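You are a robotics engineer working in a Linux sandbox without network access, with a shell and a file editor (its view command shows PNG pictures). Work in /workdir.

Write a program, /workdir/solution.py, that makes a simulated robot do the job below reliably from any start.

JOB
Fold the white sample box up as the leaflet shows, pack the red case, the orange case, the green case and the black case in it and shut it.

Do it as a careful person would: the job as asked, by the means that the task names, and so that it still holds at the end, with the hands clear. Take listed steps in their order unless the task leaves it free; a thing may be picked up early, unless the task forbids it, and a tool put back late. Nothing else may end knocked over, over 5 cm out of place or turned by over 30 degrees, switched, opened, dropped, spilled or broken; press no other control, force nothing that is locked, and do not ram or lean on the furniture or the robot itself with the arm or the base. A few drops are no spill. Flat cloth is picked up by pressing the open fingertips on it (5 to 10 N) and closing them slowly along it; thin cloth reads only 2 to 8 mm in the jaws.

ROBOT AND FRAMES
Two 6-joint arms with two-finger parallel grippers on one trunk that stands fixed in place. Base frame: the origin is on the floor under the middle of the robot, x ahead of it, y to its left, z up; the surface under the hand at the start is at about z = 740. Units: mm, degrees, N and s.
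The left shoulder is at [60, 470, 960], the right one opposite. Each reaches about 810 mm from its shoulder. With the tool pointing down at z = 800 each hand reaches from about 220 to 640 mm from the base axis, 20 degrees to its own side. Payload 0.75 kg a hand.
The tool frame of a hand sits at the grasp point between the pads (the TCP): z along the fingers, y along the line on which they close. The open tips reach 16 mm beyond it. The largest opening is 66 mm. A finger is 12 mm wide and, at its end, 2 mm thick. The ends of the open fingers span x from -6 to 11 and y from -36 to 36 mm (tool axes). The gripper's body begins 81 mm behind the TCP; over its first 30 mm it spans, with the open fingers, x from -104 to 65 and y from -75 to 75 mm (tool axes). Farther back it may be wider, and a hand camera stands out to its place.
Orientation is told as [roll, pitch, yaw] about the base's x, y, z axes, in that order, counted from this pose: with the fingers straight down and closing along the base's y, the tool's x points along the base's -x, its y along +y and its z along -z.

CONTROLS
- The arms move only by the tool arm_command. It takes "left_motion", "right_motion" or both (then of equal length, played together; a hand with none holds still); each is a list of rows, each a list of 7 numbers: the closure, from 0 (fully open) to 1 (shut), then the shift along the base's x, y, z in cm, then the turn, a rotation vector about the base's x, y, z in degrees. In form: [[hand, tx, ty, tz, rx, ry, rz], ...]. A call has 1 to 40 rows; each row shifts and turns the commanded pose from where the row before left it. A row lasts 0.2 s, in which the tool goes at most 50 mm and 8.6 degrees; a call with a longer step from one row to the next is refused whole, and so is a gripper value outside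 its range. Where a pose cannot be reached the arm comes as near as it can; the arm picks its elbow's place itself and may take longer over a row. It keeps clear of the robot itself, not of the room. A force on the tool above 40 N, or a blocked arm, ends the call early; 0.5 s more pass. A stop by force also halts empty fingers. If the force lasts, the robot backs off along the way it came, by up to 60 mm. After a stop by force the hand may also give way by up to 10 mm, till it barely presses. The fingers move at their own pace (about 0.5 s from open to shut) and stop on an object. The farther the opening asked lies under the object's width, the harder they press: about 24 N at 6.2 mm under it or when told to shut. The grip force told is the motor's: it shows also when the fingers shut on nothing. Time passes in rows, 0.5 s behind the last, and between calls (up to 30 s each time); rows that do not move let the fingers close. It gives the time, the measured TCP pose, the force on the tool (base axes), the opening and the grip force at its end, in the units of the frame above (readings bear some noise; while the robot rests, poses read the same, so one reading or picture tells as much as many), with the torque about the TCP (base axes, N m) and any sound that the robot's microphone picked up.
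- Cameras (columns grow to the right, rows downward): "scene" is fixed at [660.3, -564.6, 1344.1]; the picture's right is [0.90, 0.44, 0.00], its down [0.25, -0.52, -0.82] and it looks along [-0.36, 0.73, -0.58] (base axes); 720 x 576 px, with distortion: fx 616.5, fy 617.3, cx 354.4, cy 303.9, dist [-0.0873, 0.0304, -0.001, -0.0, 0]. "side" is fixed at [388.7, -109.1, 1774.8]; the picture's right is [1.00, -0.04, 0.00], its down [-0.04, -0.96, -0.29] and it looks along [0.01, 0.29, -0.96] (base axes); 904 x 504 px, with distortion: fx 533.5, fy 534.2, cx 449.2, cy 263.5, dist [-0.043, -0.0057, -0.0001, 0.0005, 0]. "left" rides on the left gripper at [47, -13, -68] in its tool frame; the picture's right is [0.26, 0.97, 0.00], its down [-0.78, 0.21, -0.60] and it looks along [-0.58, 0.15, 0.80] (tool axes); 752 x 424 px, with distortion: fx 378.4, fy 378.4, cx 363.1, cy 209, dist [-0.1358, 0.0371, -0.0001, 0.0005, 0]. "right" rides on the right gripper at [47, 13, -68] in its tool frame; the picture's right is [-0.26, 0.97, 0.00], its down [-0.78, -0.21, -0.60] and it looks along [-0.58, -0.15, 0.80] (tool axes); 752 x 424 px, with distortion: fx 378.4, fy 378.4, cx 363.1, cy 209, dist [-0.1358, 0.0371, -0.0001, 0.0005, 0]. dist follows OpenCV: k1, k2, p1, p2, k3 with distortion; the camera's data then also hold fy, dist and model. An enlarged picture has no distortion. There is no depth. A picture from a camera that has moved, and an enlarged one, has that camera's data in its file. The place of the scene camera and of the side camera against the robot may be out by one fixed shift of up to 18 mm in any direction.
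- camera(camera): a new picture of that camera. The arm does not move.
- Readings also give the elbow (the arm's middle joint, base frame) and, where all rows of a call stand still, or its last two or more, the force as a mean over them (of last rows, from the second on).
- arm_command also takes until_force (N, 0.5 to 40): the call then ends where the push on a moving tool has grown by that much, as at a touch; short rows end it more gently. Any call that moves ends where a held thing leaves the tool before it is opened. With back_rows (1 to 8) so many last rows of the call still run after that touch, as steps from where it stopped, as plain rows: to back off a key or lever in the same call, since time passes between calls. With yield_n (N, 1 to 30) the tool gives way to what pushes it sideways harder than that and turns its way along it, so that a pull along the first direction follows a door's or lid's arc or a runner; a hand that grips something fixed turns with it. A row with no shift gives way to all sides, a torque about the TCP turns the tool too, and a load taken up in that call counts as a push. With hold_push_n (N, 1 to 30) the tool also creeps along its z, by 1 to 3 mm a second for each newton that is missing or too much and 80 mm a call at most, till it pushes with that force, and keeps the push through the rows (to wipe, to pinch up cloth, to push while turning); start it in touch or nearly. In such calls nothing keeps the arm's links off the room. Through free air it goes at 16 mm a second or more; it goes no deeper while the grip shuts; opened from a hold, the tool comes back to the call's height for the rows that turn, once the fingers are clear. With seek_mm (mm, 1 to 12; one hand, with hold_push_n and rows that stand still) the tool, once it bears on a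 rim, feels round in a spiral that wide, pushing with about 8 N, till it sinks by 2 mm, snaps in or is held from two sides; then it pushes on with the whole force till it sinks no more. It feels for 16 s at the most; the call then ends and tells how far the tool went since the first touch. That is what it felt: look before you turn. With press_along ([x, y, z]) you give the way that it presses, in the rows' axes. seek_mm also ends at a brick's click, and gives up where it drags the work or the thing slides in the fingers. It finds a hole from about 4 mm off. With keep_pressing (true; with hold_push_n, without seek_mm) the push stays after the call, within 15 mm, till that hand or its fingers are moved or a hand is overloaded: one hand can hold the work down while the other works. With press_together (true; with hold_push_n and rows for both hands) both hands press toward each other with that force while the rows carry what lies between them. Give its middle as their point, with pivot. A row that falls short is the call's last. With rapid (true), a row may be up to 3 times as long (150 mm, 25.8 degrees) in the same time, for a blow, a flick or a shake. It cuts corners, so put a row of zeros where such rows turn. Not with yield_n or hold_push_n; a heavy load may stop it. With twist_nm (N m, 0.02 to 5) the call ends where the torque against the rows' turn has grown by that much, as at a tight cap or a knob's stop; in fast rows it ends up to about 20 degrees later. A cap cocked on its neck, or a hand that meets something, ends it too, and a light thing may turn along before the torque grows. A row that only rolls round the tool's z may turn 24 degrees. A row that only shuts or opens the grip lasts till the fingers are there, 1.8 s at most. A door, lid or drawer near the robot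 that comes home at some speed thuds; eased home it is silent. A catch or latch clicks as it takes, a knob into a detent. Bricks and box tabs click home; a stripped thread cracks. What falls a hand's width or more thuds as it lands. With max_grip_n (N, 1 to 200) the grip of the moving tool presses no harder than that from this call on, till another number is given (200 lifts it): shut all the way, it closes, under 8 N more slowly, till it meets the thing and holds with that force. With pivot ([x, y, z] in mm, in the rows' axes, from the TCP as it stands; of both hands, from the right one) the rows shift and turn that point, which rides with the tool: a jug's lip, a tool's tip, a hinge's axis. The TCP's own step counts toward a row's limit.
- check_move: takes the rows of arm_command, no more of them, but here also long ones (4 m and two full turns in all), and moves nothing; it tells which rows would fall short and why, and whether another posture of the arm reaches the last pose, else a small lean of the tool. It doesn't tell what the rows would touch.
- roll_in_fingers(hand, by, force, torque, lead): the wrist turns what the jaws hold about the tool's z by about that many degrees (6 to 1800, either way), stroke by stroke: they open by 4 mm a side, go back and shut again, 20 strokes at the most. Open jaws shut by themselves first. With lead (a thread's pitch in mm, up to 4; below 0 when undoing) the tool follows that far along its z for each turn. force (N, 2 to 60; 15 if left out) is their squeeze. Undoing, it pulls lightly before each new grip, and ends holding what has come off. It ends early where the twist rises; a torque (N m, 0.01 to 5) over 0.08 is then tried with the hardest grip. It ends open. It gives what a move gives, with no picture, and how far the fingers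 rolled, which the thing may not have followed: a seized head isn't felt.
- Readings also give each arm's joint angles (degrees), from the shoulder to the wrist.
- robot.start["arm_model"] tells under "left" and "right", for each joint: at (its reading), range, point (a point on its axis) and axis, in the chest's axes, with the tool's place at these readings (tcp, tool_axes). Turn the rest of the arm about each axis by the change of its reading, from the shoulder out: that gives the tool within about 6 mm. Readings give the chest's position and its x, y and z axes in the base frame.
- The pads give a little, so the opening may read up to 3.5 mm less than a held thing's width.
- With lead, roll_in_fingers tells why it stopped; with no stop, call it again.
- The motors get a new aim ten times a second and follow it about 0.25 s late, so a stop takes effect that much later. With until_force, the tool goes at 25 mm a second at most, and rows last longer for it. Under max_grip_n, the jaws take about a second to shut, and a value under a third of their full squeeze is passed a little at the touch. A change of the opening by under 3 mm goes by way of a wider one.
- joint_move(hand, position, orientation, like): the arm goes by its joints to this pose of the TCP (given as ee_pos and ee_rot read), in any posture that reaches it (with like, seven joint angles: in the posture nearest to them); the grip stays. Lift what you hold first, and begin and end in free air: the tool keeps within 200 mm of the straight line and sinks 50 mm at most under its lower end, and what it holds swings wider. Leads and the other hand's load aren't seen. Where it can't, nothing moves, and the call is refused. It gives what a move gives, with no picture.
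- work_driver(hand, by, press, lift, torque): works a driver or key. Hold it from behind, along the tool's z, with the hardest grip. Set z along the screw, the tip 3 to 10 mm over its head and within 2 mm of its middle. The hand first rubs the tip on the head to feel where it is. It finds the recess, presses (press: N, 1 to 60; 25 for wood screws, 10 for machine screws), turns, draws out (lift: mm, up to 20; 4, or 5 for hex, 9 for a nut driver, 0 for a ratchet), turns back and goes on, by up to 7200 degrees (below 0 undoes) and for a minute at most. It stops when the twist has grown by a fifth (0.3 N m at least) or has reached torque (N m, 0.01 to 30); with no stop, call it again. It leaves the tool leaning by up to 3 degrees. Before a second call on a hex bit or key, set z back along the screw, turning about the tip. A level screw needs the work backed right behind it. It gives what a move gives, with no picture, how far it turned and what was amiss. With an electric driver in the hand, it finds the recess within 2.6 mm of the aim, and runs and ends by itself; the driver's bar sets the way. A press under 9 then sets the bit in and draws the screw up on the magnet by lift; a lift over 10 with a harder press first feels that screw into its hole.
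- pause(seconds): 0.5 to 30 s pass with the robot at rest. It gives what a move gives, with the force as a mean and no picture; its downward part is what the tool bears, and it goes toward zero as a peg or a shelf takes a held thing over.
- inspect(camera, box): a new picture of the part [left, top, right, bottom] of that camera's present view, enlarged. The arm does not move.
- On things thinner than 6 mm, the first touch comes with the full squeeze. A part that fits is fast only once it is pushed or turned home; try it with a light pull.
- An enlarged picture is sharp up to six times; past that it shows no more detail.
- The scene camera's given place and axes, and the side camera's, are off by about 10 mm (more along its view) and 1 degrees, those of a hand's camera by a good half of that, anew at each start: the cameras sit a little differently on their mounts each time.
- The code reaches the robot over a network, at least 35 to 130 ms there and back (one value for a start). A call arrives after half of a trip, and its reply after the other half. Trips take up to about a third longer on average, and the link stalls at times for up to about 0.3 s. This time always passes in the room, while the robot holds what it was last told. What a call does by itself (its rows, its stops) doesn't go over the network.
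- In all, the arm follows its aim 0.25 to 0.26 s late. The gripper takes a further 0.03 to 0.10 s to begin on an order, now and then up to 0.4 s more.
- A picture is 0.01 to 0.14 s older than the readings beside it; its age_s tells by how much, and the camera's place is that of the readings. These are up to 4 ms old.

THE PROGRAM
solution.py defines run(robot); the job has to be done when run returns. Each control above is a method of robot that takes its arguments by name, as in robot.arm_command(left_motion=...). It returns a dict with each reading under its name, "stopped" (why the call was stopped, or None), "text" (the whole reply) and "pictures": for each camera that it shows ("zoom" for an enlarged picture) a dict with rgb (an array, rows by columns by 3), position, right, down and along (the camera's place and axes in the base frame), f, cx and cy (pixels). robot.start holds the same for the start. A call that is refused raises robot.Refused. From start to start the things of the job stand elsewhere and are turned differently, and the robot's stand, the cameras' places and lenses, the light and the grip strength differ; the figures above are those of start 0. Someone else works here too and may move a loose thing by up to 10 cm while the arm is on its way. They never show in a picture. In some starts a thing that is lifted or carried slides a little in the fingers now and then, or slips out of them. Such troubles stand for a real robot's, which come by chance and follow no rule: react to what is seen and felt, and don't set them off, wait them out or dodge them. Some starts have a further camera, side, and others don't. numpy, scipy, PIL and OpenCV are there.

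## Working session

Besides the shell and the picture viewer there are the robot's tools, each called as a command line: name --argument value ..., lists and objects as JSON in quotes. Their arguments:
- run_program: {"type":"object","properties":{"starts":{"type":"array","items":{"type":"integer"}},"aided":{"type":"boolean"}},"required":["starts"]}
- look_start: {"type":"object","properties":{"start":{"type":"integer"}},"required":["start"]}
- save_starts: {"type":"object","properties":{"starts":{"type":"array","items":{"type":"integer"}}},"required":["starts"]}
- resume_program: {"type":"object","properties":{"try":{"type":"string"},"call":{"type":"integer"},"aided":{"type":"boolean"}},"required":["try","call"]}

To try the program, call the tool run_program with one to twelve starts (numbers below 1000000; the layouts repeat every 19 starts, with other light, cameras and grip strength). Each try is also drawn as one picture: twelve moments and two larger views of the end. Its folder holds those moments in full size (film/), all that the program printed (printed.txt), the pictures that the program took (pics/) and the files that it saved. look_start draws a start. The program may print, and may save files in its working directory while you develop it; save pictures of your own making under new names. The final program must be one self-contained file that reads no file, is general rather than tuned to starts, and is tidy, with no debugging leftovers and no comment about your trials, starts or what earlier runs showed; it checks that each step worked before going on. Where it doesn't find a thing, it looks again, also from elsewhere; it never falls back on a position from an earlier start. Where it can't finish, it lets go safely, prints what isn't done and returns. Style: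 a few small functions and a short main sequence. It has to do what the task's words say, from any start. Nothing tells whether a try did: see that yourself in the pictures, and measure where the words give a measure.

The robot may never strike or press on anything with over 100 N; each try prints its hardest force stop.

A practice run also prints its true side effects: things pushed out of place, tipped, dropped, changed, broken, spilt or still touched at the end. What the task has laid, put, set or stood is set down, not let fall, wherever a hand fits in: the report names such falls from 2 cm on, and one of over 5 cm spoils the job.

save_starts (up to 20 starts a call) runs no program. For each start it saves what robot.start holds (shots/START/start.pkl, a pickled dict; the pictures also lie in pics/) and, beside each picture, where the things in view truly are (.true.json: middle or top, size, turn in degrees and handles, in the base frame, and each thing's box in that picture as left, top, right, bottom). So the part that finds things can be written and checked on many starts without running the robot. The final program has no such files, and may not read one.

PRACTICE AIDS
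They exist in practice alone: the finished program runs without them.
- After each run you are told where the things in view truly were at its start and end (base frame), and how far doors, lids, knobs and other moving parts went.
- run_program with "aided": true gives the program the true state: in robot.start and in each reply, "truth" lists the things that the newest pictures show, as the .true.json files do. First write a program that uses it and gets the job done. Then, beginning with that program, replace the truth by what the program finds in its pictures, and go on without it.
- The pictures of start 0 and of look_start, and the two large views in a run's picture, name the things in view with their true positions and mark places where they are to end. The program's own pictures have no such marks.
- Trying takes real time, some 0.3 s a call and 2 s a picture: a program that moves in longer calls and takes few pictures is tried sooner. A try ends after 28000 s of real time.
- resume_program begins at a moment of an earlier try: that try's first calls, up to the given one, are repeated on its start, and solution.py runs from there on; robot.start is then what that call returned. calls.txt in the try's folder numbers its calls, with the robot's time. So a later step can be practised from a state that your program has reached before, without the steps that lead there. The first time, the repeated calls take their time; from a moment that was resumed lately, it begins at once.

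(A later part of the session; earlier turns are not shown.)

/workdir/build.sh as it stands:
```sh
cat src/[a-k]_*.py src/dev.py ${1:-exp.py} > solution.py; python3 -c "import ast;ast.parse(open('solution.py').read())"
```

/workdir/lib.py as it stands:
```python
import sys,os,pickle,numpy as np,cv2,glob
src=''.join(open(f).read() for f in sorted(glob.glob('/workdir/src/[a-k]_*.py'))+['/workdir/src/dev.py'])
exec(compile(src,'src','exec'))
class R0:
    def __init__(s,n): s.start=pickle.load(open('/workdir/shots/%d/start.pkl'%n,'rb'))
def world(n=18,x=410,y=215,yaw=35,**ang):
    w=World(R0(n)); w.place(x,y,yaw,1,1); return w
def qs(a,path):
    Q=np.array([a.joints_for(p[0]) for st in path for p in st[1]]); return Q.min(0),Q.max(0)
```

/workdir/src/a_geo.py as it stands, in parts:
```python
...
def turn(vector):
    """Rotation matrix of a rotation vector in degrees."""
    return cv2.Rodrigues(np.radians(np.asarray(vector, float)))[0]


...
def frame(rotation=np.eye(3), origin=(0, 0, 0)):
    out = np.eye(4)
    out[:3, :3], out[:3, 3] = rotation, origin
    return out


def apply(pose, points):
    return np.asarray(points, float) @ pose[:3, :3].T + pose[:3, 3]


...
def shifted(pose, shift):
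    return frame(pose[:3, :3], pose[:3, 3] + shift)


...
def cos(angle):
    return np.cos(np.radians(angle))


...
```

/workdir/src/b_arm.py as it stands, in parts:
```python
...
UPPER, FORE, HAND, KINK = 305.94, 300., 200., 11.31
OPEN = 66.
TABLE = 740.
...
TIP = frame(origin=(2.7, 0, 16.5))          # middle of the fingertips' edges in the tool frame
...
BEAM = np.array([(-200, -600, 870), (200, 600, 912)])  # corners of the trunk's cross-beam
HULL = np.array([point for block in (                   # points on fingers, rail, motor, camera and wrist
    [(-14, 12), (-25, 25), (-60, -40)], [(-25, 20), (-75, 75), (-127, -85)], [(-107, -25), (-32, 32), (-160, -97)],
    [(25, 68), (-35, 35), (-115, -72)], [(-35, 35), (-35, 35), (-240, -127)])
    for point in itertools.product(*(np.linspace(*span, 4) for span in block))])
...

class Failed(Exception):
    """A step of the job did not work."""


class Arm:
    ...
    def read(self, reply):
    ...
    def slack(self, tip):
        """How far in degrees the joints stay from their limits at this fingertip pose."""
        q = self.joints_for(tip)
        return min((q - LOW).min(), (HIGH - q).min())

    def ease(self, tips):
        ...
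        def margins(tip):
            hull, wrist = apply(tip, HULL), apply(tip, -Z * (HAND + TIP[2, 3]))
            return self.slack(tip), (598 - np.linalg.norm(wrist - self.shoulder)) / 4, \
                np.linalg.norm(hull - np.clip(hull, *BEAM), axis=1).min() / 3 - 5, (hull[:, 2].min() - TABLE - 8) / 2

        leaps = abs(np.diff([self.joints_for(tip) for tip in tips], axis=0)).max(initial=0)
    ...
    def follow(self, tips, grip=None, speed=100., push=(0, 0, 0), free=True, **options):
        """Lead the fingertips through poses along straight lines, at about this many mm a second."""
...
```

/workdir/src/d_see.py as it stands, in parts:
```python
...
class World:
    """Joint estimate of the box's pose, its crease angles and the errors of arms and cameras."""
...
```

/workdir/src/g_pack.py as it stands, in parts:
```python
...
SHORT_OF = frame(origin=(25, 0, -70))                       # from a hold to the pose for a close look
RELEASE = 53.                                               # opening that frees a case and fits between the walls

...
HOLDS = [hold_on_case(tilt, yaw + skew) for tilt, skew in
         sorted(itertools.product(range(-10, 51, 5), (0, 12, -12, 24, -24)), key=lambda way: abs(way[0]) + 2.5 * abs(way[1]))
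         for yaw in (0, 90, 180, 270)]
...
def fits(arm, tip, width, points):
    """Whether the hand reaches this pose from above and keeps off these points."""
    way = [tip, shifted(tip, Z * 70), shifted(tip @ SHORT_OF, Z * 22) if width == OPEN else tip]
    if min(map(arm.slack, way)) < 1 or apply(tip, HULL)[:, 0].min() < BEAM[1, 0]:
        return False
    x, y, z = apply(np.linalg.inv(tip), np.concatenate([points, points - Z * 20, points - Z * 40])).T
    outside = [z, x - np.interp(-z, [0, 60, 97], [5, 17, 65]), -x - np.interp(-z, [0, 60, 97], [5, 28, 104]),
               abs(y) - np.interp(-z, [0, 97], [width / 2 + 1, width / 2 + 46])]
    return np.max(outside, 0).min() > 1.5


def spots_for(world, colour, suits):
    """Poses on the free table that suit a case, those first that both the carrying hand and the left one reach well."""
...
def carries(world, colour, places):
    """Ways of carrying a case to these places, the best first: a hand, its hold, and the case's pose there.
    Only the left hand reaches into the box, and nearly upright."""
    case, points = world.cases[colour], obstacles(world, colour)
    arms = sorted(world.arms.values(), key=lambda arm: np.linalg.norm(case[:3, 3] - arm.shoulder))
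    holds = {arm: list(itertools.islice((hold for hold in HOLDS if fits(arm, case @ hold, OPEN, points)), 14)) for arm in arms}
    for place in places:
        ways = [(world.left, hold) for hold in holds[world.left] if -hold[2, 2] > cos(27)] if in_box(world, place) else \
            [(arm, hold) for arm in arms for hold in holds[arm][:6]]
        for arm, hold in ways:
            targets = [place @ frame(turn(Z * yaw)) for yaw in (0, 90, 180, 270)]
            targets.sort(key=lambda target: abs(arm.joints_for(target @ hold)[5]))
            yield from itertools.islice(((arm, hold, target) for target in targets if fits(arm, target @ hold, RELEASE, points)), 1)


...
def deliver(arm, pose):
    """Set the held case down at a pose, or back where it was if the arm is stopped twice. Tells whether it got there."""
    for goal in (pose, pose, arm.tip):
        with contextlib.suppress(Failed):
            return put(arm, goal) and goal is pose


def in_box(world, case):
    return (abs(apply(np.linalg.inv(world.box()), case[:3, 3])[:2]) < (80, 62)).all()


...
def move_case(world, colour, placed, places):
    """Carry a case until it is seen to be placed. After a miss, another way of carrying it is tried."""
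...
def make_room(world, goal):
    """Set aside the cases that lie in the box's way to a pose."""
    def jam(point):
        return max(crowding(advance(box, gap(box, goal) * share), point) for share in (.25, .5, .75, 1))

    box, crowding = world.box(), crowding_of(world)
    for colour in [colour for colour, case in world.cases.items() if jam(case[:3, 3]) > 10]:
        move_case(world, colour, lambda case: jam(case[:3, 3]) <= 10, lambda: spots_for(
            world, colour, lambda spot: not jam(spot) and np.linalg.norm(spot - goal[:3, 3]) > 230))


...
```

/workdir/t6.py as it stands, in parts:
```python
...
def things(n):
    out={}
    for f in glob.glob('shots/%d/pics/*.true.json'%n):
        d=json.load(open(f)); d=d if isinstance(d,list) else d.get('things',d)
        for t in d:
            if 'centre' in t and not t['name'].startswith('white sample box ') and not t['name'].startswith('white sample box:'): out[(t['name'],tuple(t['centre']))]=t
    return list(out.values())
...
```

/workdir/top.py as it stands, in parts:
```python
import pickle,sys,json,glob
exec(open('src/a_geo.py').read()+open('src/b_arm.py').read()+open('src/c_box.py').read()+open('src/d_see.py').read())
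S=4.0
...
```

View /workdir/v/m.png

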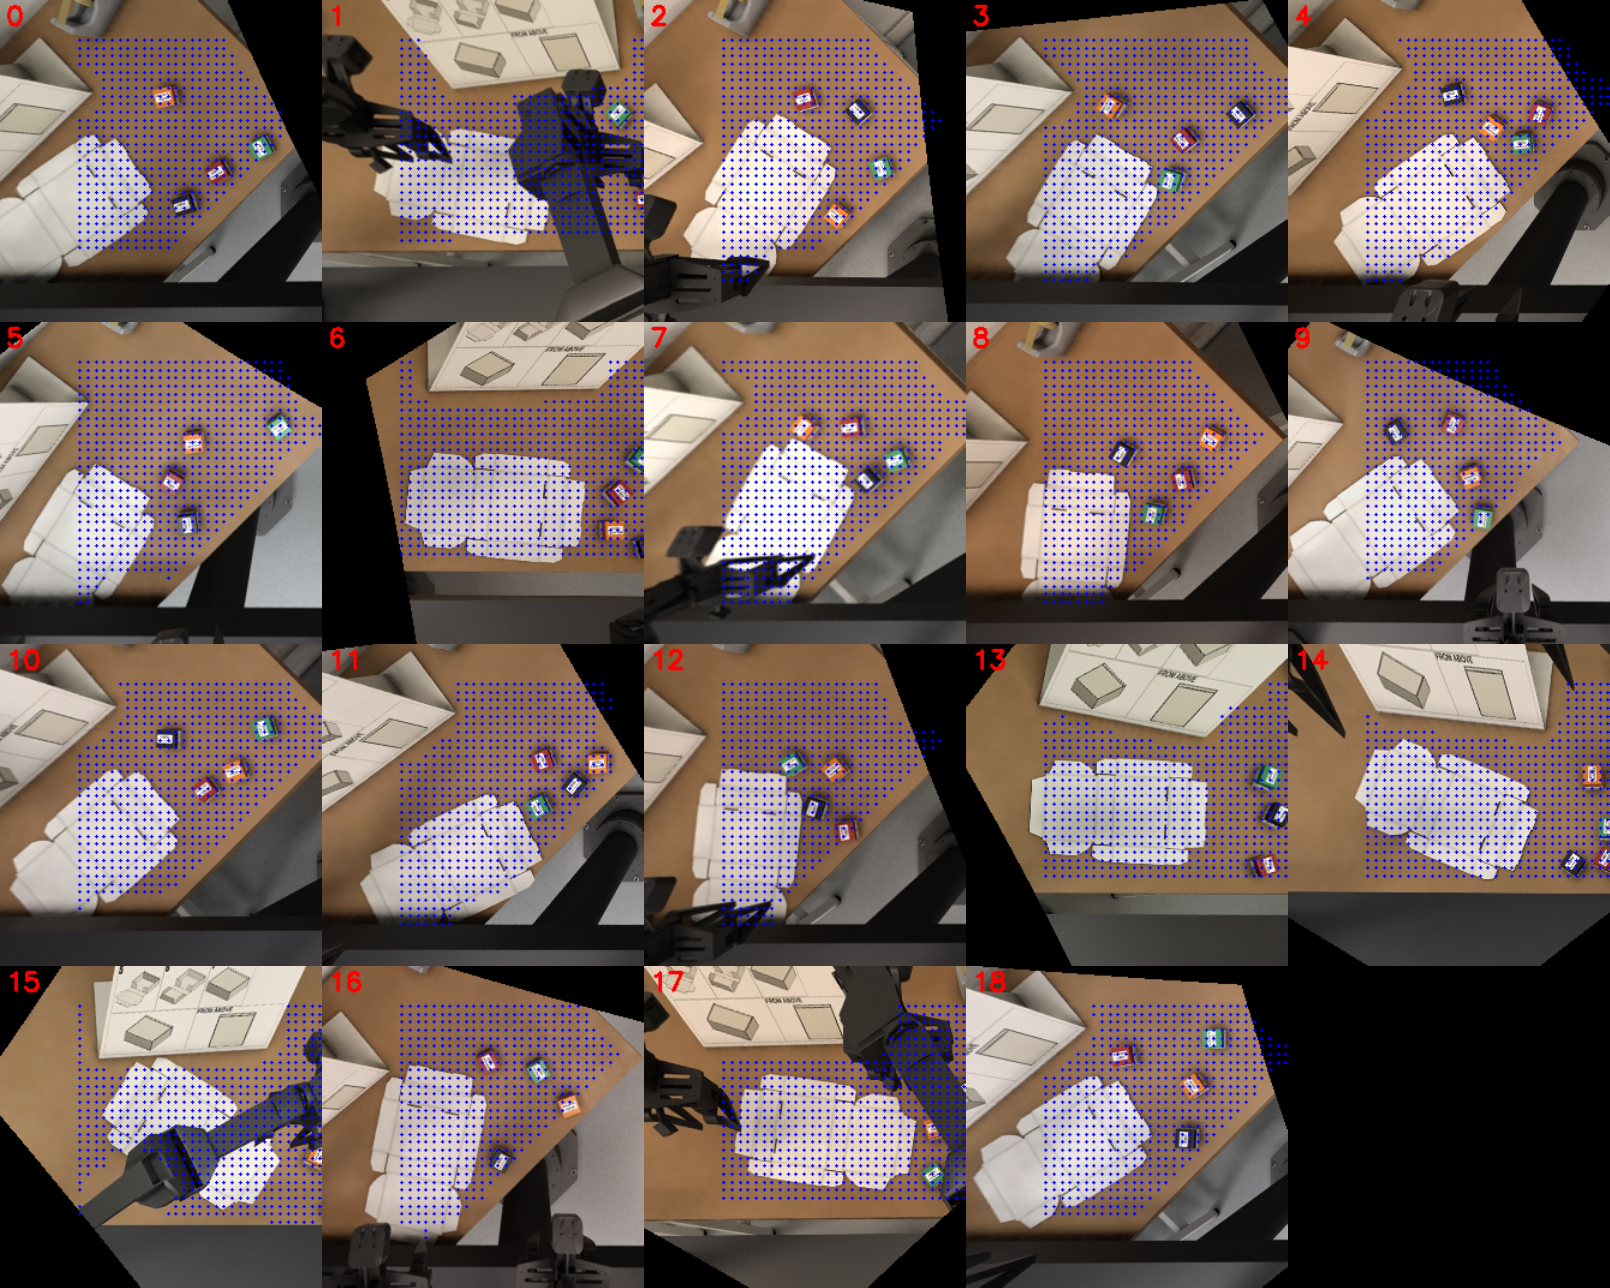

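```bash
cd /workdir && python3 - <<'E'
def sub(f,a,b):
    s=open(f).read(); assert s.count(a)==1,(f,a,s.count(a)); open(f,'w').write(s.replace(a,b))
f='src/g_pack.py'
sub(f,"""OPEN, points)), 14)) for arm in arms}
    for place in places:
        ways = [(world.left, hold) for hold in holds[world.left] if -hold[2, 2] > cos(27)] if in_box(world, place) else \\
            [(arm, hold) for arm in arms for hold in holds[arm][:6]]
""","""OPEN, points)), 40)) for arm in arms}
    for some, place in itertools.product((slice(6), slice(6, None)), places):
        ways = [(world.left, hold) for hold in holds[world.left][:14] if -hold[2, 2] > cos(27)] if in_box(world, place) else \\
            [(arm, hold) for arm in arms for hold in holds[arm][some]]
""")
sub(f,"""        move_case(world, colour, lambda case: jam(case[:3, 3]) <= 10, lambda: spots_for(
            world, colour, lambda spot: not jam(spot) and np.linalg.norm(spot - goal[:3, 3]) > 230))
""","""        with contextlib.suppress(Failed):
            move_case(world, colour, lambda case: jam(case[:3, 3]) <= 10, lambda: spots_for(
                world, colour, lambda spot: not jam(spot) and np.linalg.norm(spot - goal[:3, 3]) > 220))
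""")
E
sh build.sh; for p in "8 15" "3 6"; do for n in $p; do G='ERR|FAIL|END|carry|bring|station \[.*\] [0-9]' python3 mock.py $n > /tmp/m$n 2>&1 & done; wait; done; for n in 8 15 3 6; do echo == $n; sed 's/^\[[0-9]* [0-9]*s\] //; s/  */ /g' /tmp/m$n | cut -c1-100 | tr '\n' '|'; echo; done
```

```text
== 8
The box is folded, packed and shut.|station [380. 230.] {'red': array([454.7, -37. ]), 'orange': array([ 556.6, -108.9]), 'green': array|carry black left [522.8 112.9] tilt 10 [590. 160.]|bring [51.5 3.1 0. 0. 0. 0. ]|station [380. 180.] 45.0|carry green right [371.9 37.2] tilt 5 [ 470. -140.]|carry black left [590. 160.] tilt 15 [610. 160.]|bring [ 0. -50. 0. 0. 0. -38.7]|carry red left [454.7 -37. ] tilt 20 [372.9 139. ]|carry orange right [ 556.6 -108.9] tilt 10 [350. 0.]|carry orange left [350. 0.] tilt 0 [421. 187.1]|carry green right [ 470. -140.] tilt 0 [350. 0.]|carry green left [350. 0.] tilt 0 [333.3 178.6]|carry black left [610. 160.] tilt 15 [381.4 226.7]|bring [ 60. -110. 0. 0. 0. -40.]|END|
== 15
Not done: could not pack the red case (no hand can take the red case), so the later steps are left u|station [380. 210.] {'red': array([ 224.4, -345.1]), 'orange': array([ 358.7, -301.1]), 'green': arr|bring [-78.2 144.1 0. 0. 0. 0. ]|bring [ 0. 0. 0. 0. 0. 18.]|bring [ 0. 0. 0. 0. 0. -18.]|station [380. 40.] 45.0|bring [ 0. -170. 0. 0. 0. -102.5]|STEP FAILED no hand can take the red case|STEP FAILED no hand can take the red case|STEP FAILED no hand can take the red case|END|
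== 3
The box is folded, packed and shut.|station [380. 200.] {'red': array([486.2, -41.4]), 'orange': array([568.4, 139.4]), 'green': array([|carry orange left [568.4 139.4] tilt 15 [610. 160.]|bring [30.8 17.9 0. 0. 0. 0. ]|station [380. 180.] 45.0|bring [ 0. -20. 0. 0. 0. -13.8]|carry red left [486.2 -41.4] tilt 25 [372.9 139. ]|carry orange left [610. 160.] tilt 15 [421. 187.1]|carry green left [388.3 -11.5] tilt 0 [333.3 178.6]|carry black right [ 552.1 -178.9] tilt 0 [350. 0.]|carry black left [350. 0.] tilt 0 [381.4 226.7]|bring [ 60. -110. 0. 0. 0. -40.]|END|
== 6
The box is folded, packed and shut.|station [390. 220.] {'red': array([ 431. , -216.9]), 'orange': array([ 336.6, -201.5]), 'green': arr|bring [ 6. 205.2 0. 0. 0. 0. ]|bring [ 0. 0. 0. 0. 0. 12.]|station [400. 40.] 25.000000000000004|bring [ 10. -180. 0. 0. 0. 18.8]|carry red right [ 431. -216.9] tilt 0 [ 390. -100.]|carry red left [ 390. -100.] tilt 25 [379.3 3.9]|carry orange right [ 336.6 -201.5] tilt 0 [ 330. -120.]|carry orange left [ 330. -120.] tilt 20 [441. 32.6]|carry green right [ 516.9 -274.2] tilt 0 [ 330. -120.]|carry green left [ 330. -120.] tilt 20 [355.7 54.6]|carry black right [ 295.9 -291.5] tilt 0 [ 330. -120.]|carry black left [ 330. -120.] tilt 20 [417.3 83.4]|bring [ 40. 30. 0. 0. 0. -20.]|END|
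```

```bash
cd /workdir && cat > t18.py <<'E'
from t6 import *
for n in range(19):
    print(n,[tuple(int(v) for v in t['centre'][:2]) for t in things(n) if t['name']=='case' and t['centre'][0]<310],end='; ')
w=World(R0(15)); t=[t for t in things(15) if t['name']=='case' and t['centre'][0]<260][0]; print(t['centre'],t['yaw'])
case=frame(turn(Z*t['yaw']),np.r_[t['centre'][:2],TABLE]); R=w.right
def clr(tip): h=apply(tip,HULL); return np.linalg.norm(h-np.clip(h,*BEAM),axis=1).min()
for flip in (0,180):
  out=[]
  for hold in HOLDS:
    tip=case@hold@frame(turn(Z*flip)); way=[tip,tip@frame(origin=-Z*30),tip@SHORT_OF,shifted(tip@SHORT_OF,Z*22),shifted(tip,Z*70)]
    s=min(map(R.slack,way)); c=[round(clr(p)) for p in way]
    if s>0 and min(c[:4])>0: out.append((tip[:3,2].round(2).tolist(),round(s),c))
  print(flip,len(out)); print(*out[:8],sep='\n')
E
python3 t18.py; grep -n -i "beam" -r runs/*/printed.txt | head -3
```

```text
0 []; 1 [(295, -386)]; 2 []; 3 []; 4 []; 5 []; 6 [(295, -300)]; 7 []; 8 []; 9 []; 10 []; 11 []; 12 []; 13 [(297, -229)]; 14 [(302, -213)]; 15 [(240, -319)]; 16 []; 17 []; 18 []; [240.0, -319.0, 748.0] 108.0
0 6
([-0.35, 0.61, -0.71], 1, [5, 14, 30, 26, 0])
([-0.64, 0.07, -0.77], 2, [11, 30, 77, 84, 44])
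([-0.47, 0.53, -0.71], 4, [7, 21, 53, 53, 8])
([-0.7, 0.07, -0.71], 1, [23, 44, 90, 95, 51])
([-0.51, 0.57, -0.64], 1, [14, 30, 61, 58, 11])
([-0.76, 0.08, -0.64], 0, [34, 57, 103, 107, 53])
180 38
([-0.4, -0.13, -0.91], 41, [9, 9, 3, 23, 0])
([-0.48, -0.15, -0.87], 38, [18, 18, 17, 30, 4])
([-0.55, -0.18, -0.82], 35, [24, 27, 30, 39, 11])
([-0.61, -0.2, -0.77], 31, [30, 36, 43, 49, 18])
([-0.67, -0.22, -0.71], 28, [35, 46, 55, 60, 25])
([-0.73, -0.24, -0.64], 25, [41, 54, 68, 71, 32])
([-0.37, -0.21, -0.91], 40, [6, 5, 1, 20, 0])
([-0.42, -0.04, -0.91], 41, [15, 15, 9, 25, 2])
```

View /workdir/shots/15/pics/000_scene.png

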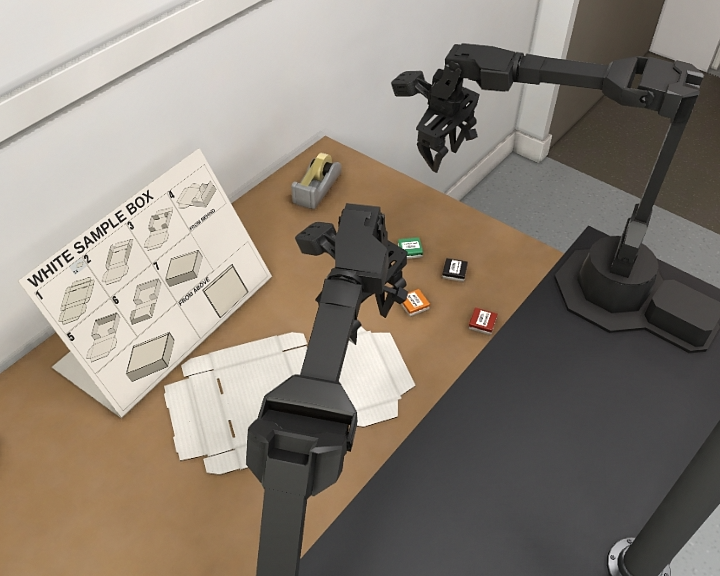

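```bash
cd /workdir && python3 - <<'E'
def sub(f,a,b):
    s=open(f).read(); assert s.count(a)==1,(f,a,s.count(a)); open(f,'w').write(s.replace(a,b))
f='src/b_arm.py'
sub(f,"class Failed(",'''def beam_gap(tip):
    """How far the hand stays from the trunk's beam at this fingertip pose."""
    hull = apply(tip, HULL)
    return np.linalg.norm(hull - np.clip(hull, *BEAM), axis=1).min()


class Failed(''')
sub(f,"""            hull, wrist = apply(tip, HULL), apply(tip, -Z * (HAND + TIP[2, 3]))
            return self.slack(tip), (598 - np.linalg.norm(wrist - self.shoulder)) / 4, \\
                np.linalg.norm(hull - np.clip(hull, *BEAM), axis=1).min() / 3 - 5, (hull[:, 2].min() - TABLE - 8) / 2
""","""            stretch = np.linalg.norm(apply(tip, -Z * (HAND + TIP[2, 3])) - self.shoulder)
            return self.slack(tip), (598 - stretch) / 4, beam_gap(tip) / 3 - 5, (apply(tip, HULL)[:, 2].min() - TABLE - 8) / 2
""")
f='src/g_pack.py'
sub(f,"apply(tip, HULL)[:, 0].min() < BEAM[1, 0]","min(map(beam_gap, way)) < 5")
sub(f,"""         sorted(itertools.product(range(-10, 51, 5), (0, 12, -12, 24, -24)), key=lambda way: abs(way[0]) + 2.5 * abs(way[1]))""",
"""         sorted(itertools.product(range(-40, 51, 5), (0, 12, -12, 24, -24)),
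                key=lambda way: abs(way[0]) + 2.5 * abs(way[1]) + 40 * (way[0] < -10))""")
E
sh build.sh; for p in "15 1" "14 7"; do for n in $p; do G='ERR|FAIL|END|carry' python3 mock.py $n > /tmp/m$n 2>&1 & done; wait; done; for n in 15 1 14 7; do echo == $n; sed 's/^\[[0-9]* [0-9]*s\] //; s/  */ /g' /tmp/m$n | cut -c1-100 | tr '\n' '|'; echo; done; cp -r src src_bak8
```

```text
== 15
Not done: could not pack the red case (no hand can take the red case), so the later steps are left u|STEP FAILED no hand can take the red case|STEP FAILED no hand can take the red case|STEP FAILED no hand can take the red case|END|
== 1
The box is folded, packed and shut.|carry red right [ 347.7 -317.6] tilt 0 [ 330. -120.]|carry red left [ 330. -120.] tilt 20 [379.3 3.9]|carry orange right [ 485.2 -344.1] tilt 0 [ 330. -120.]|carry orange left [ 330. -120.] tilt 20 [441. 32.6]|carry green right [ 559.7 -246.9] tilt 0 [ 330. -120.]|carry green left [ 330. -120.] tilt 20 [355.7 54.6]|carry black right [ 293.7 -387.1] tilt 0 [ 330. -120.]|carry black left [ 330. -120.] tilt 20 [417.3 83.4]|END|
== 14
The box is folded, packed and shut.|carry red right [ 301.5 -316.4] tilt 0 [330. -20.]|carry red left [330. -20.] tilt 0 [359.3 123.9]|carry orange right [ 509. -280.] tilt 0 [350. 0.]|carry orange left [350. 0.] tilt 0 [421. 152.6]|carry green right [ 380. -321.5] tilt 0 [330. -20.]|carry green left [330. -20.] tilt 0 [335.7 174.6]|carry black right [ 296.3 -214.7] tilt 0 [330. -20.]|carry black left [330. -20.] tilt 0 [397.3 203.4]|END|
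== 7
The box is folded, packed and shut.|carry red right [593. -13.5] tilt 50 [350. 0.]|carry red left [350. 0.] tilt 0 [372.9 119. ]|carry orange left [594.9 105.5] tilt 20 [421. 167.1]|carry green right [ 510.7 -126. ] tilt 0 [350. 0.]|carry green left [350. 0.] tilt 0 [333.3 158.6]|carry black left [460.6 -52.8] tilt 25 [381.4 206.7]|END|
```

```bash
cd /workdir && python3 - <<'E'
def sub(f,a,b):
    s=open(f).read(); assert s.count(a)==1,(f,a,s.count(a)); open(f,'w').write(s.replace(a,b))
f='src/g_pack.py'
sub(f,"""    way = [tip, shifted(tip, Z * 70), shifted(tip @ SHORT_OF, Z * 22) if width == OPEN else tip]
""","""    above = [shifted(tip @ back, Z * 25) for back in (BACK_OUT, SHORT_OF)] if width == OPEN else [shifted(tip, Z * 70)]
    way = [tip, *above]
""")
sub(f,"RELEASE = 53.  ","BACK_OUT = frame(origin=(0, 0, -45))\nRELEASE = 53.  ")
sub(f,"""    for goal in (pose, pose, arm.tip):
        with contextlib.suppress(Failed):
""","""    origin = arm.tip
    with contextlib.suppress(Failed):
        arm.follow([origin @ BACK_OUT], free=False)
    for goal in (pose, pose, origin):
        with contextlib.suppress(Failed):
""")
E
sh build.sh; for p in "15 10"; do for n in $p; do G='ERR|FAIL|END|carry' python3 mock.py $n > /tmp/m$n 2>&1 & done; wait; done; for n in 15 10; do echo == $n; sed 's/^\[[0-9]* [0-9]*s\] //; s/  */ /g' /tmp/m$n | cut -c1-100 | tr '\n' '|'; echo; done; cp src/*.py src_bak8/
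```

```text
== 15
The box is folded, packed and shut.|carry red right [ 224.4 -345.1] tilt 35 [ 330. -100.]|carry red left [ 330. -100.] tilt 15 [372.9 -1. ]|carry orange right [ 358.7 -301.1] tilt 0 [ 330. -100.]|carry orange left [ 330. -100.] tilt 15 [421. 47.1]|carry green right [ 455. -424.] tilt 0 [ 330. -100.]|carry green left [ 330. -100.] tilt 15 [510. 120.]|carry green left [510. 120.] tilt 0 [333.3 38.6]|carry black right [ 344.5 -429.3] tilt 0 [ 330. -100.]|carry black left [ 330. -100.] tilt 15 [381.4 86.7]|END|
== 10
The box is folded, packed and shut.|carry red left [493.3 -28.6] tilt 25 [372.9 119. ]|carry orange right [ 538.2 -103.8] tilt 5 [350. 0.]|carry orange left [350. 0.] tilt 0 [421. 167.1]|carry green right [ 643.8 -177.1] tilt 20 [350. 0.]|carry green left [350. 0.] tilt 0 [333.3 158.6]|carry black left [621. 64.5] tilt 40 [390. 0.]|carry black left [390. 0.] tilt 0 [381.4 206.7]|END|
```

```bash
cd /workdir && for d in runs/070_* runs/069_*; do echo $d $(stat -c %y $d/solution.py | cut -c12-19) $(stat -c %y $d/dbg/$(ls $d/dbg | head -1) | cut -c12-19) $(stat -c %y $d/log.txt | cut -c12-19) $(tail -1 $d/calls.txt | cut -c1-20) $(ls $d/pics | wc -l); done; df -h /workdir | tail -1; du -sh runs
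```

```text
runs/070_start40 04:20:45 04:21:00 04:43:43 502 843.8 s arm_comm 338
runs/070_start42 04:20:46 04:21:01 04:56:04 798 1432.1 s camera 448
runs/070_start45 04:20:46 04:21:01 04:56:38 822 1441.0 s camera 468
runs/070_start48 04:20:16 04:20:31 04:55:18 772 1480.4 s camera 368
runs/070_start49 04:20:16 04:20:31 04:56:56 835 1409.1 s camera 494
runs/070_start51 04:20:42 04:20:57 04:55:08 755 1440.2 s inspect 428
runs/070_start52 04:20:15 04:20:30 04:45:10 505 884.4 s inspect 372
runs/070_start56 04:20:15 04:20:29 04:43:33 460 799.3 s inspect 356
runs/069_start13 03:39:33 03:39:40 04:02:11 447 777.2 s inspect 314
runs/069_start2 03:40:13 03:40:21 03:53:23 248 504.1 s arm_comm 144
runs/069_start23 03:39:37 03:39:44 04:01:55 444 719.1 s inspect 346
runs/069_start29 03:40:09 03:40:18 04:00:04 379 706.9 s camera 268
runs/069_start33 03:40:10 03:40:18 03:49:01 174 356.9 s camera 96
runs/069_start42 03:40:45 03:40:51 04:09:20 570 1090.8 s inspect 294
runs/069_start51 03:40:11 03:40:19 03:48:47 172 351.9 s camera 100
runs/069_start68 03:40:45 03:40:50 03:55:29 276 556.3 s arm_comm 178
runs/069_start7 03:39:35 03:39:42 04:02:22 449 751.2 s inspect 342
runs/069_start75 03:39:35 03:39:42 03:54:50 267 551.5 s arm_comm 168
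/dev/vda        252G  7.4G   74G  10% /
5.7G	runs
```

run_program --starts '[59,61,64,67,68,70,71,75,58,69,72,66]' --aided true

```text
start 59: the program ran to its end; ended at 2006 s after 1338 calls; force stops 0; side effects: none; picture: runs/071_start59/film.png
truly, at the start (base frame, mm): white sample box middle [395.0, 187.0, 741.0], turned 58.0 degrees; case middle [609.0, 96.0, 748.0], turned -73.0 degrees; white sample box inside top [394.0, 188.0, 743.0], turned 58.0 degrees; case middle [322.0, 13.0, 748.0], turned -127.0 degrees; case middle [440.0, -96.0, 748.0], turned -160.0 degrees; case middle [579.0, -37.0, 748.0], turned 42.0 degrees; white sample box left front ear middle [418.0, 47.0, 741.0], turned to -0.0 degrees (shut 90.0, open 0.0); white sample box left side middle [339.0, 95.0, 741.0], turned to 0.0 degrees (shut 90.0, open 0.0); white sample box right back ear middle [375.0, 326.0, 741.0], turned to 0.0 degrees (shut 90.0, open 0.0); white sample box right side middle [452.0, 279.0, 741.0], turned to 0.0 degrees (shut 90.0, open 0.0); white sample box back wall middle [318.0, 235.0, 741.0], turned to -0.0 degrees (shut 90.0, open 0.0); white sample box right lid wing middle [294.0, 364.0, 741.0], turned to 0.0 degrees (shut 90.0, open 0.0); white sample box left back ear middle [262.0, 142.0, 741.0], turned to 0.0 degrees (shut 90.0, open 0.0); white sample box lid middle [245.0, 279.0, 741.0], turned to 0.0 degrees (shut 90.0, open 0.0); white sample box front wall middle [473.0, 140.0, 741.0], turned to -0.0 degrees (shut 90.0, open 0.0); white sample box wall top middle [494.0, 127.0, 741.0], turned to -0.0 degrees (shut 90.0, open 0.0)
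truly, at the end (base frame, mm): white sample box middle [383.0, 121.0, 742.0], turned 47.0 degrees; case middle [609.0, 96.0, 748.0], turned -73.0 degrees; white sample box inside top [382.0, 122.0, 743.0], turned 47.0 degrees; case middle [328.0, -20.0, 748.0], turned 118.0 degrees; case middle [440.0, -96.0, 748.0], turned -160.0 degrees; case middle [579.0, -37.0, 748.0], turned 42.0 degrees; box leaflet middle [441.0, 577.0, 873.0], turned -51.0 degrees; white sample box right lid wing middle [318.0, 314.0, 742.0], turned to 0.2 degrees (shut 90.0, open 0.0); white sample box right back ear middle [374.0, 221.0, 766.0], turned to 70.0 degrees (shut 90.0, open 0.0); white sample box lid flap middle [194.0, 295.0, 742.0], turned to 0.0 degrees (shut 90.0, open 0.0); white sample box lid middle [253.0, 240.0, 741.0], turned to -0.0 degrees (shut 90.0, open 0.0); white sample box back wall middle [316.0, 183.0, 742.0], turned to -0.0 degrees (shut 90.0, open 0.0); white sample box right side middle [444.0, 187.0, 763.0], turned to 80.3 degrees (shut 90.0, open 0.0); white sample box left back ear middle [289.0, 119.0, 766.0], turned to 84.0 degrees (shut 90.0, open 0.0); white sample box left lid wing middle [185.0, 170.0, 742.0], turned to 0.5 degrees (shut 90.0, open 0.0); white sample box right front ear middle [477.0, 121.0, 767.0], turned to 83.9 degrees (shut 90.0, open 0.0)
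truly, parts that move: white sample box left front ear turns from 90 (shut) to 0 (open) degrees: -0 at the start, -14.1 to 144.9 on the way, 84 at the end; white sample box left side turns from 90 (shut) to 0 (open) degrees: 0 at the start, 0 to 140.8 on the way, 82.8 at the end; white sample box right back ear turns from 90 (shut) to 0 (open) degrees: 0 at the start, -5.6 to 150.3 on the way, 70 at the end; white sample box right side turns from 90 (shut) to 0 (open) degrees: 0 at the start, 0 to 137.1 on the way, 80.3 at the end; white sample box back wall turns from 90 (shut) to 0 (open) degrees: -0 at the start, -0.5 to 2.8 on the way, -0 at the end; white sample box right lid wing turns from 90 (shut) to 0 (open) degrees: 0 at the start, 0 to 0.2 on the way, 0.2 at the end; white sample box left back ear turns from 90 (shut) to 0 (open) degrees: 0 at the start, -14.1 to 150.1 on the way, 84 at the end; white sample box lid turns from 90 (shut) to 0 (open) degrees: 0 at the start, -0.4 to 0 on the way, -0 at the end
Not done: could not lock the front wall (the front wall does not lock), so the later steps are left undone too.

start 61: the program ran to its end; ended at 2574 s after 1557 calls; force stops 3, the hardest at 40 N; side effects: none; picture: runs/071_start61/film.png
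truly, at the start (base frame, mm): white sample box middle [361.0, 115.0, 741.0], turned 35.0 degrees; case middle [580.0, -141.0, 748.0], turned 159.0 degrees; white sample box inside top [360.0, 117.0, 743.0], turned 35.0 degrees; case middle [544.0, -23.0, 748.0], turned 53.0 degrees; case middle [506.0, -97.0, 748.0], turned 97.0 degrees; case middle [625.0, 75.0, 748.0], turned 104.0 degrees; white sample box right back ear middle [398.0, 251.0, 741.0], turned to 0.0 degrees (shut 90.0, open 0.0); white sample box right side middle [450.0, 177.0, 741.0], turned to 0.0 degrees (shut 90.0, open 0.0); white sample box left front ear middle [325.0, -22.0, 741.0], turned to -0.0 degrees (shut 90.0, open 0.0); white sample box back wall middle [309.0, 190.0, 741.0], turned to -0.0 degrees (shut 90.0, open 0.0); white sample box right lid wing middle [340.0, 318.0, 741.0], turned to 0.0 degrees (shut 90.0, open 0.0); white sample box lid middle [261.0, 260.0, 741.0], turned to 0.0 degrees (shut 90.0, open 0.0); white sample box right front ear middle [503.0, 100.0, 741.0], turned to -0.0 degrees (shut 90.0, open 0.0); white sample box inner wall middle [441.0, 0.0, 741.0], turned to 0.0 degrees (shut 90.0, open 0.0); white sample box wall top middle [427.0, 20.0, 741.0], turned to -0.0 degrees (shut 90.0, open 0.0); white sample box front wall middle [413.0, 41.0, 741.0], turned to -0.0 degrees (shut 90.0, open 0.0)
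truly, at the end (base frame, mm): white sample box middle [446.0, 46.0, 741.0], turned 7.0 degrees; case middle [428.0, 9.0, 751.0], turned 12.0 degrees; white sample box inside top [446.0, 48.0, 743.0], turned 7.0 degrees; case middle [499.0, 15.0, 751.0], turned 97.0 degrees; case middle [408.0, 51.0, 751.0], turned -78.0 degrees; case middle [498.0, 61.0, 751.0], turned -173.0 degrees; white sample box left lid wing middle [336.0, 147.0, 817.0], turned to -8.6 degrees (shut 90.0, open 0.0); white sample box lid flap middle [435.0, 140.0, 885.0], turned to 68.1 degrees (shut 90.0, open 0.0); white sample box lid middle [433.0, 156.0, 815.0], turned to 78.1 degrees (shut 90.0, open 0.0); box leaflet middle [623.0, 432.0, 873.0], turned -46.0 degrees; white sample box right lid wing middle [515.0, 150.0, 817.0], turned to 93.9 degrees (shut 90.0, open 0.0); white sample box back wall middle [436.0, 136.0, 746.0], turned to 12.0 degrees (shut 90.0, open 0.0); white sample box left back ear middle [376.0, 105.0, 764.0], turned to 85.9 degrees (shut 90.0, open 0.0); white sample box right back ear middle [501.0, 120.0, 764.0], turned to 87.6 degrees (shut 90.0, open 0.0); white sample box left side middle [360.0, 35.0, 763.0], turned to 88.3 degrees (shut 90.0, open 0.0); white sample box left front ear middle [395.0, -27.0, 764.0], turned to 89.9 degrees (shut 90.0, open 0.0)
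truly, parts that move: white sample box right back ear turns from 90 (shut) to 0 (open) degrees: 0 at the start, -9.3 to 151.4 on the way, 87.6 at the end; white sample box right side turns from 90 (shut) to 0 (open) degrees: 0 at the start, 0 to 138.9 on the way, 88.3 at the end; white sample box left front ear turns from 90 (shut) to 0 (open) degrees: -0 at the start, -29 to 148.4 on the way, 89.9 at the end; white sample box back wall turns from 90 (shut) to 0 (open) degrees: -0 at the start, -0.6 to 26.8 on the way, 12 at the end; white sample box right lid wing turns from 90 (shut) to 0 (open) degrees: 0 at the start, 0 to 158.5 on the way, 93.9 at the end; white sample box lid turns from 90 (shut) to 0 (open) degrees: 0 at the start, -0.4 to 131.5 on the way, 78.1 at the end; white sample box right front ear turns from 90 (shut) to 0 (open) degrees: -0 at the start, -9.4 to 146.9 on the way, 89.9 at the end; white sample box inner wall turns from 90 (shut) to 0 (open) degrees: 0 at the start, -6 to 107.8 on the way, 100.3 at the end
Not done: could not shut the lid (the lid does not stay shut), so the later steps are left undone too.

start 64: the program ran to its end; ended at 2447 s after 1547 calls; force stops 6, the hardest at 40 N; side effects: none; picture: runs/071_start64/film.png
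truly, at the start (base frame, mm): white sample box middle [393.0, 132.0, 741.0], turned 61.0 degrees; case middle [600.0, -35.0, 748.0], turned -82.0 degrees; white sample box inside top [392.0, 133.0, 743.0], turned 61.0 degrees; case middle [602.0, 83.0, 748.0], turned -38.0 degrees; case middle [519.0, -146.0, 748.0], turned 112.0 degrees; case middle [469.0, -74.0, 748.0], turned 43.0 degrees; white sample box left front ear middle [421.0, -7.0, 741.0], turned to -0.0 degrees (shut 90.0, open 0.0); white sample box back wall middle [314.0, 177.0, 741.0], turned to -0.0 degrees (shut 90.0, open 0.0); white sample box left side middle [340.0, 38.0, 741.0], turned to 0.0 degrees (shut 90.0, open 0.0); white sample box left back ear middle [262.0, 82.0, 741.0], turned to 0.0 degrees (shut 90.0, open 0.0); white sample box lid middle [240.0, 219.0, 741.0], turned to 0.0 degrees (shut 90.0, open 0.0); white sample box right back ear middle [368.0, 270.0, 741.0], turned to 0.0 degrees (shut 90.0, open 0.0); white sample box left lid wing middle [189.0, 135.0, 741.0], turned to 0.0 degrees (shut 90.0, open 0.0); white sample box right side middle [446.0, 227.0, 741.0], turned to 0.0 degrees (shut 90.0, open 0.0); white sample box right lid wing middle [285.0, 306.0, 741.0], turned to 0.0 degrees (shut 90.0, open 0.0); white sample box front wall middle [472.0, 88.0, 741.0], turned to -0.0 degrees (shut 90.0, open 0.0)
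truly, at the end (base frame, mm): white sample box middle [444.0, 45.0, 741.0], turned 7.0 degrees; case middle [441.0, 10.0, 751.0], turned 11.0 degrees; white sample box inside top [444.0, 46.0, 743.0], turned 7.0 degrees; case middle [506.0, 15.0, 751.0], turned -83.0 degrees; case middle [423.0, 56.0, 751.0], turned 105.0 degrees; case middle [504.0, 61.0, 751.0], turned -83.0 degrees; box leaflet middle [590.0, 464.0, 873.0], turned -47.0 degrees; white sample box left lid wing middle [334.0, 146.0, 817.0], turned to -9.3 degrees (shut 90.0, open 0.0); white sample box lid flap middle [433.0, 139.0, 887.0], turned to 61.1 degrees (shut 90.0, open 0.0); white sample box lid middle [431.0, 154.0, 815.0], turned to 78.7 degrees (shut 90.0, open 0.0); white sample box right lid wing middle [513.0, 148.0, 817.0], turned to 95.0 degrees (shut 90.0, open 0.0); white sample box back wall middle [433.0, 134.0, 746.0], turned to 11.9 degrees (shut 90.0, open 0.0); white sample box left back ear middle [374.0, 104.0, 764.0], turned to 85.9 degrees (shut 90.0, open 0.0); white sample box right back ear middle [499.0, 118.0, 764.0], turned to 88.2 degrees (shut 90.0, open 0.0); white sample box left side middle [357.0, 35.0, 763.0], turned to 88.2 degrees (shut 90.0, open 0.0)
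truly, parts that move: white sample box left front ear turns from 90 (shut) to 0 (open) degrees: -0 at the start, -19.6 to 149.3 on the way, 89.9 at the end; white sample box back wall turns from 90 (shut) to 0 (open) degrees: -0 at the start, -0.6 to 26.3 on the way, 11.9 at the end; white sample box left side turns from 90 (shut) to 0 (open) degrees: 0 at the start, 0 to 143 on the way, 88.2 at the end; white sample box left back ear turns from 90 (shut) to 0 (open) degrees: 0 at the start, -19.6 to 149.6 on the way, 85.9 at the end; white sample box lid turns from 90 (shut) to 0 (open) degrees: 0 at the start, -0.4 to 131.5 on the way, 78.7 at the end; white sample box right back ear turns from 90 (shut) to 0 (open) degrees: 0 at the start, -69.3 to 152.6 on the way, 88.2 at the end; white sample box left lid wing turns from 90 (shut) to 0 (open) degrees: 0 at the start, -38.7 to 157 on the way, -9.3 at the end; white sample box right side turns from 90 (shut) to 0 (open) degrees: 0 at the start, 0 to 160.6 on the way, 88.2 at the end
Not done: could not shut the lid (the lid does not stay shut), so the later steps are left undone too.

start 67: the program ran to its end; ended at 744 s after 366 calls; force stops 1, the hardest at 40 N; side effects: none; picture: runs/071_start67/film.png
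truly, at the start (base frame, mm): white sample box middle [362.0, 224.0, 741.0], turned 41.0 degrees; case middle [480.0, -24.0, 748.0], turned -53.0 degrees; white sample box inside top [361.0, 225.0, 743.0], turned 41.0 degrees; case middle [525.0, -98.0, 748.0], turned -70.0 degrees; case middle [630.0, -169.0, 748.0], turned 17.0 degrees; case middle [606.0, 70.0, 748.0], turned 88.0 degrees; white sample box back wall middle [303.0, 293.0, 741.0], turned to -0.0 degrees (shut 90.0, open 0.0); white sample box left side middle [281.0, 153.0, 741.0], turned to 0.0 degrees (shut 90.0, open 0.0); white sample box front wall middle [422.0, 155.0, 741.0], turned to -0.0 degrees (shut 90.0, open 0.0); white sample box right side middle [444.0, 295.0, 741.0], turned to 0.0 degrees (shut 90.0, open 0.0); white sample box left back ear middle [222.0, 222.0, 741.0], turned to 0.0 degrees (shut 90.0, open 0.0); white sample box right back ear middle [385.0, 363.0, 741.0], turned to 0.0 degrees (shut 90.0, open 0.0); white sample box wall top middle [438.0, 137.0, 741.0], turned to -0.0 degrees (shut 90.0, open 0.0); white sample box left front ear middle [341.0, 83.0, 741.0], turned to -0.0 degrees (shut 90.0, open 0.0); white sample box lid middle [247.0, 357.0, 741.0], turned to -0.0 degrees (shut 90.0, open 0.0); white sample box inner wall middle [454.0, 118.0, 741.0], turned to 0.0 degrees (shut 90.0, open 0.0)
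truly, at the end (base frame, mm): white sample box middle [364.0, 186.0, 741.0], turned 35.0 degrees; case middle [480.0, -24.0, 748.0], turned -53.0 degrees; white sample box inside top [363.0, 188.0, 743.0], turned 35.0 degrees; case middle [525.0, -98.0, 748.0], turned -70.0 degrees; case middle [630.0, -169.0, 748.0], turned 17.0 degrees; case middle [606.0, 70.0, 748.0], turned 88.0 degrees; white sample box wall top middle [402.0, 132.0, 785.0], turned to 80.3 degrees (shut 90.0, open 0.0); white sample box front wall middle [404.0, 130.0, 763.0], turned to 89.4 degrees (shut 90.0, open 0.0); white sample box left front ear middle [353.0, 98.0, 764.0], turned to 89.9 degrees (shut 90.0, open 0.0); white sample box inner wall middle [400.0, 135.0, 764.0], turned to 98.6 degrees (shut 90.0, open 0.0); white sample box right front ear middle [451.0, 167.0, 763.0], turned to 89.6 degrees (shut 90.0, open 0.0); white sample box left side middle [293.0, 136.0, 763.0], turned to 88.4 degrees (shut 90.0, open 0.0); white sample box right side middle [435.0, 236.0, 763.0], turned to 90.3 degrees (shut 90.0, open 0.0); white sample box left back ear middle [274.0, 205.0, 764.0], turned to 87.2 degrees (shut 90.0, open 0.0); white sample box right back ear middle [376.0, 276.0, 763.0], turned to 87.9 degrees (shut 90.0, open 0.0); white sample box back wall middle [312.0, 260.0, 742.0], turned to 0.0 degrees (shut 90.0, open 0.0)
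truly, parts that move: white sample box back wall turns from 90 (shut) to 0 (open) degrees: -0 at the start, -0.1 to 0.4 on the way, 0 at the end; white sample box left side turns from 90 (shut) to 0 (open) degrees: 0 at the start, 0 to 153.3 on the way, 88.4 at the end; white sample box front wall turns from 90 (shut) to 0 (open) degrees: -0 at the start, -0.1 to 90.3 on the way, 89.4 at the end; white sample box right side turns from 90 (shut) to 0 (open) degrees: 0 at the start, 0 to 153.6 on the way, 90.3 at the end; white sample box left back ear turns from 90 (shut) to 0 (open) degrees: 0 at the start, -54.9 to 151.7 on the way, 87.2 at the end; white sample box right back ear turns from 90 (shut) to 0 (open) degrees: 0 at the start, -55.7 to 156.2 on the way, 87.9 at the end; white sample box wall top turns from 90 (shut) to 0 (open) degrees: -0 at the start, -0 to 80.6 on the way, 80.3 at the end; white sample box left front ear turns from 90 (shut) to 0 (open) degrees: -0 at the start, -54.9 to 146.7 on the way, 89.9 at the end
Not done: could not pack the red case (the left arm cannot reach that far), so the later steps are left undone too.

start 68: the program ran to its end; ended at 2746 s after 1535 calls; force stops 11, the hardest at 40 N; side effects: none; picture: runs/071_start68/film.png
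truly, at the start (base frame, mm): white sample box middle [317.0, 136.0, 741.0], turned 26.0 degrees; case middle [564.0, -50.0, 748.0], turned 21.0 degrees; white sample box inside top [317.0, 137.0, 743.0], turned 26.0 degrees; case middle [557.0, -186.0, 748.0], turned 93.0 degrees; case middle [450.0, -39.0, 748.0], turned -154.0 degrees; case middle [503.0, -129.0, 748.0], turned 141.0 degrees; white sample box front wall middle [357.0, 54.0, 741.0], turned to -0.0 degrees (shut 90.0, open 0.0); white sample box back wall middle [278.0, 217.0, 741.0], turned to -0.0 degrees (shut 90.0, open 0.0); white sample box right side middle [415.0, 183.0, 741.0], turned to 0.0 degrees (shut 90.0, open 0.0); white sample box wall top middle [368.0, 32.0, 741.0], turned to -0.0 degrees (shut 90.0, open 0.0); white sample box left side middle [220.0, 88.0, 741.0], turned to 0.0 degrees (shut 90.0, open 0.0); white sample box left front ear middle [261.0, 5.0, 741.0], turned to -0.0 degrees (shut 90.0, open 0.0); white sample box inner wall middle [379.0, 10.0, 741.0], turned to 0.0 degrees (shut 90.0, open 0.0); white sample box right front ear middle [455.0, 100.0, 741.0], turned to -0.0 degrees (shut 90.0, open 0.0); white sample box right back ear middle [375.0, 264.0, 741.0], turned to 0.0 degrees (shut 90.0, open 0.0); white sample box left back ear middle [181.0, 169.0, 741.0], turned to 0.0 degrees (shut 90.0, open 0.0)
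truly, at the end (base frame, mm): white sample box middle [448.0, 35.0, 741.0], turned 6.0 degrees; case middle [449.0, 0.0, 751.0], turned -84.0 degrees; white sample box inside top [448.0, 37.0, 743.0], turned 6.0 degrees; case middle [513.0, 5.0, 751.0], turned 96.0 degrees; case middle [444.0, 51.0, 751.0], turned -164.0 degrees; case middle [508.0, 51.0, 751.0], turned 96.0 degrees; white sample box lid flap middle [437.0, 132.0, 889.0], turned to 48.2 degrees (shut 90.0, open 0.0); white sample box left lid wing middle [338.0, 137.0, 816.0], turned to -9.0 degrees (shut 90.0, open 0.0); white sample box lid middle [436.0, 145.0, 814.0], turned to 79.7 degrees (shut 90.0, open 0.0); box leaflet middle [638.0, 399.0, 873.0], turned -55.0 degrees; white sample box right lid wing middle [518.0, 138.0, 816.0], turned to 92.8 degrees (shut 90.0, open 0.0); white sample box back wall middle [438.0, 125.0, 746.0], turned to 10.7 degrees (shut 90.0, open 0.0); white sample box left back ear middle [378.0, 90.0, 764.0], turned to 98.9 degrees (shut 90.0, open 0.0); white sample box right back ear middle [503.0, 108.0, 764.0], turned to 87.6 degrees (shut 90.0, open 0.0); white sample box left side middle [361.0, 26.0, 763.0], turned to 88.4 degrees (shut 90.0, open 0.0); white sample box left front ear middle [395.0, -37.0, 764.0], turned to 89.9 degrees (shut 90.0, open 0.0)
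truly, parts that move: white sample box front wall turns from 90 (shut) to 0 (open) degrees: -0 at the start, -0.4 to 90.2 on the way, 89.4 at the end; white sample box back wall turns from 90 (shut) to 0 (open) degrees: -0 at the start, -0.6 to 24.5 on the way, 10.7 at the end; white sample box right side turns from 90 (shut) to 0 (open) degrees: 0 at the start, 0 to 139.9 on the way, 88.3 at the end; white sample box wall top turns from 90 (shut) to 0 (open) degrees: -0 at the start, -0.5 to 81.5 on the way, 79.4 at the end; white sample box left side turns from 90 (shut) to 0 (open) degrees: 0 at the start, 0 to 148.2 on the way, 88.4 at the end; white sample box left front ear turns from 90 (shut) to 0 (open) degrees: -0 at the start, -35.3 to 147.3 on the way, 89.9 at the end; white sample box inner wall turns from 90 (shut) to 0 (open) degrees: 0 at the start, -6.7 to 110.3 on the way, 99.5 at the end; white sample box right front ear turns from 90 (shut) to 0 (open) degrees: -0 at the start, -11.6 to 146 on the way, 89.9 at the end
Not done: could not shut the lid (the lid does not stay shut), so the later steps are left undone too.

start 70: the program ran to its end; ended at 2126 s after 1133 calls; force stops 15, the hardest at 42 N; side effects: none; picture: runs/071_start70/film.png
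truly, at the start (base frame, mm): white sample box middle [433.0, 68.0, 741.0], turned -3.0 degrees; case middle [297.0, -229.0, 748.0], turned 19.0 degrees; white sample box inside top [433.0, 69.0, 743.0], turned -3.0 degrees; case middle [434.0, -370.0, 748.0], turned 130.0 degrees; case middle [514.0, -237.0, 748.0], turned 159.0 degrees; case middle [422.0, -259.0, 748.0], turned -27.0 degrees; white sample box left side middle [325.0, 73.0, 741.0], turned to 0.0 degrees (shut 90.0, open 0.0); white sample box left front ear middle [321.0, -20.0, 741.0], turned to -0.0 degrees (shut 90.0, open 0.0); white sample box front wall middle [429.0, -23.0, 741.0], turned to -0.0 degrees (shut 90.0, open 0.0); white sample box wall top middle [428.0, -48.0, 741.0], turned to -0.0 degrees (shut 90.0, open 0.0); white sample box left back ear middle [330.0, 163.0, 741.0], turned to 0.0 degrees (shut 90.0, open 0.0); white sample box inner wall middle [426.0, -72.0, 741.0], turned to 0.0 degrees (shut 90.0, open 0.0); white sample box back wall middle [438.0, 158.0, 741.0], turned to -0.0 degrees (shut 90.0, open 0.0); white sample box right side middle [541.0, 63.0, 741.0], turned to 0.0 degrees (shut 90.0, open 0.0); white sample box right front ear middle [537.0, -30.0, 741.0], turned to -0.0 degrees (shut 90.0, open 0.0); white sample box left lid wing middle [344.0, 251.0, 741.0], turned to 0.0 degrees (shut 90.0, open 0.0)
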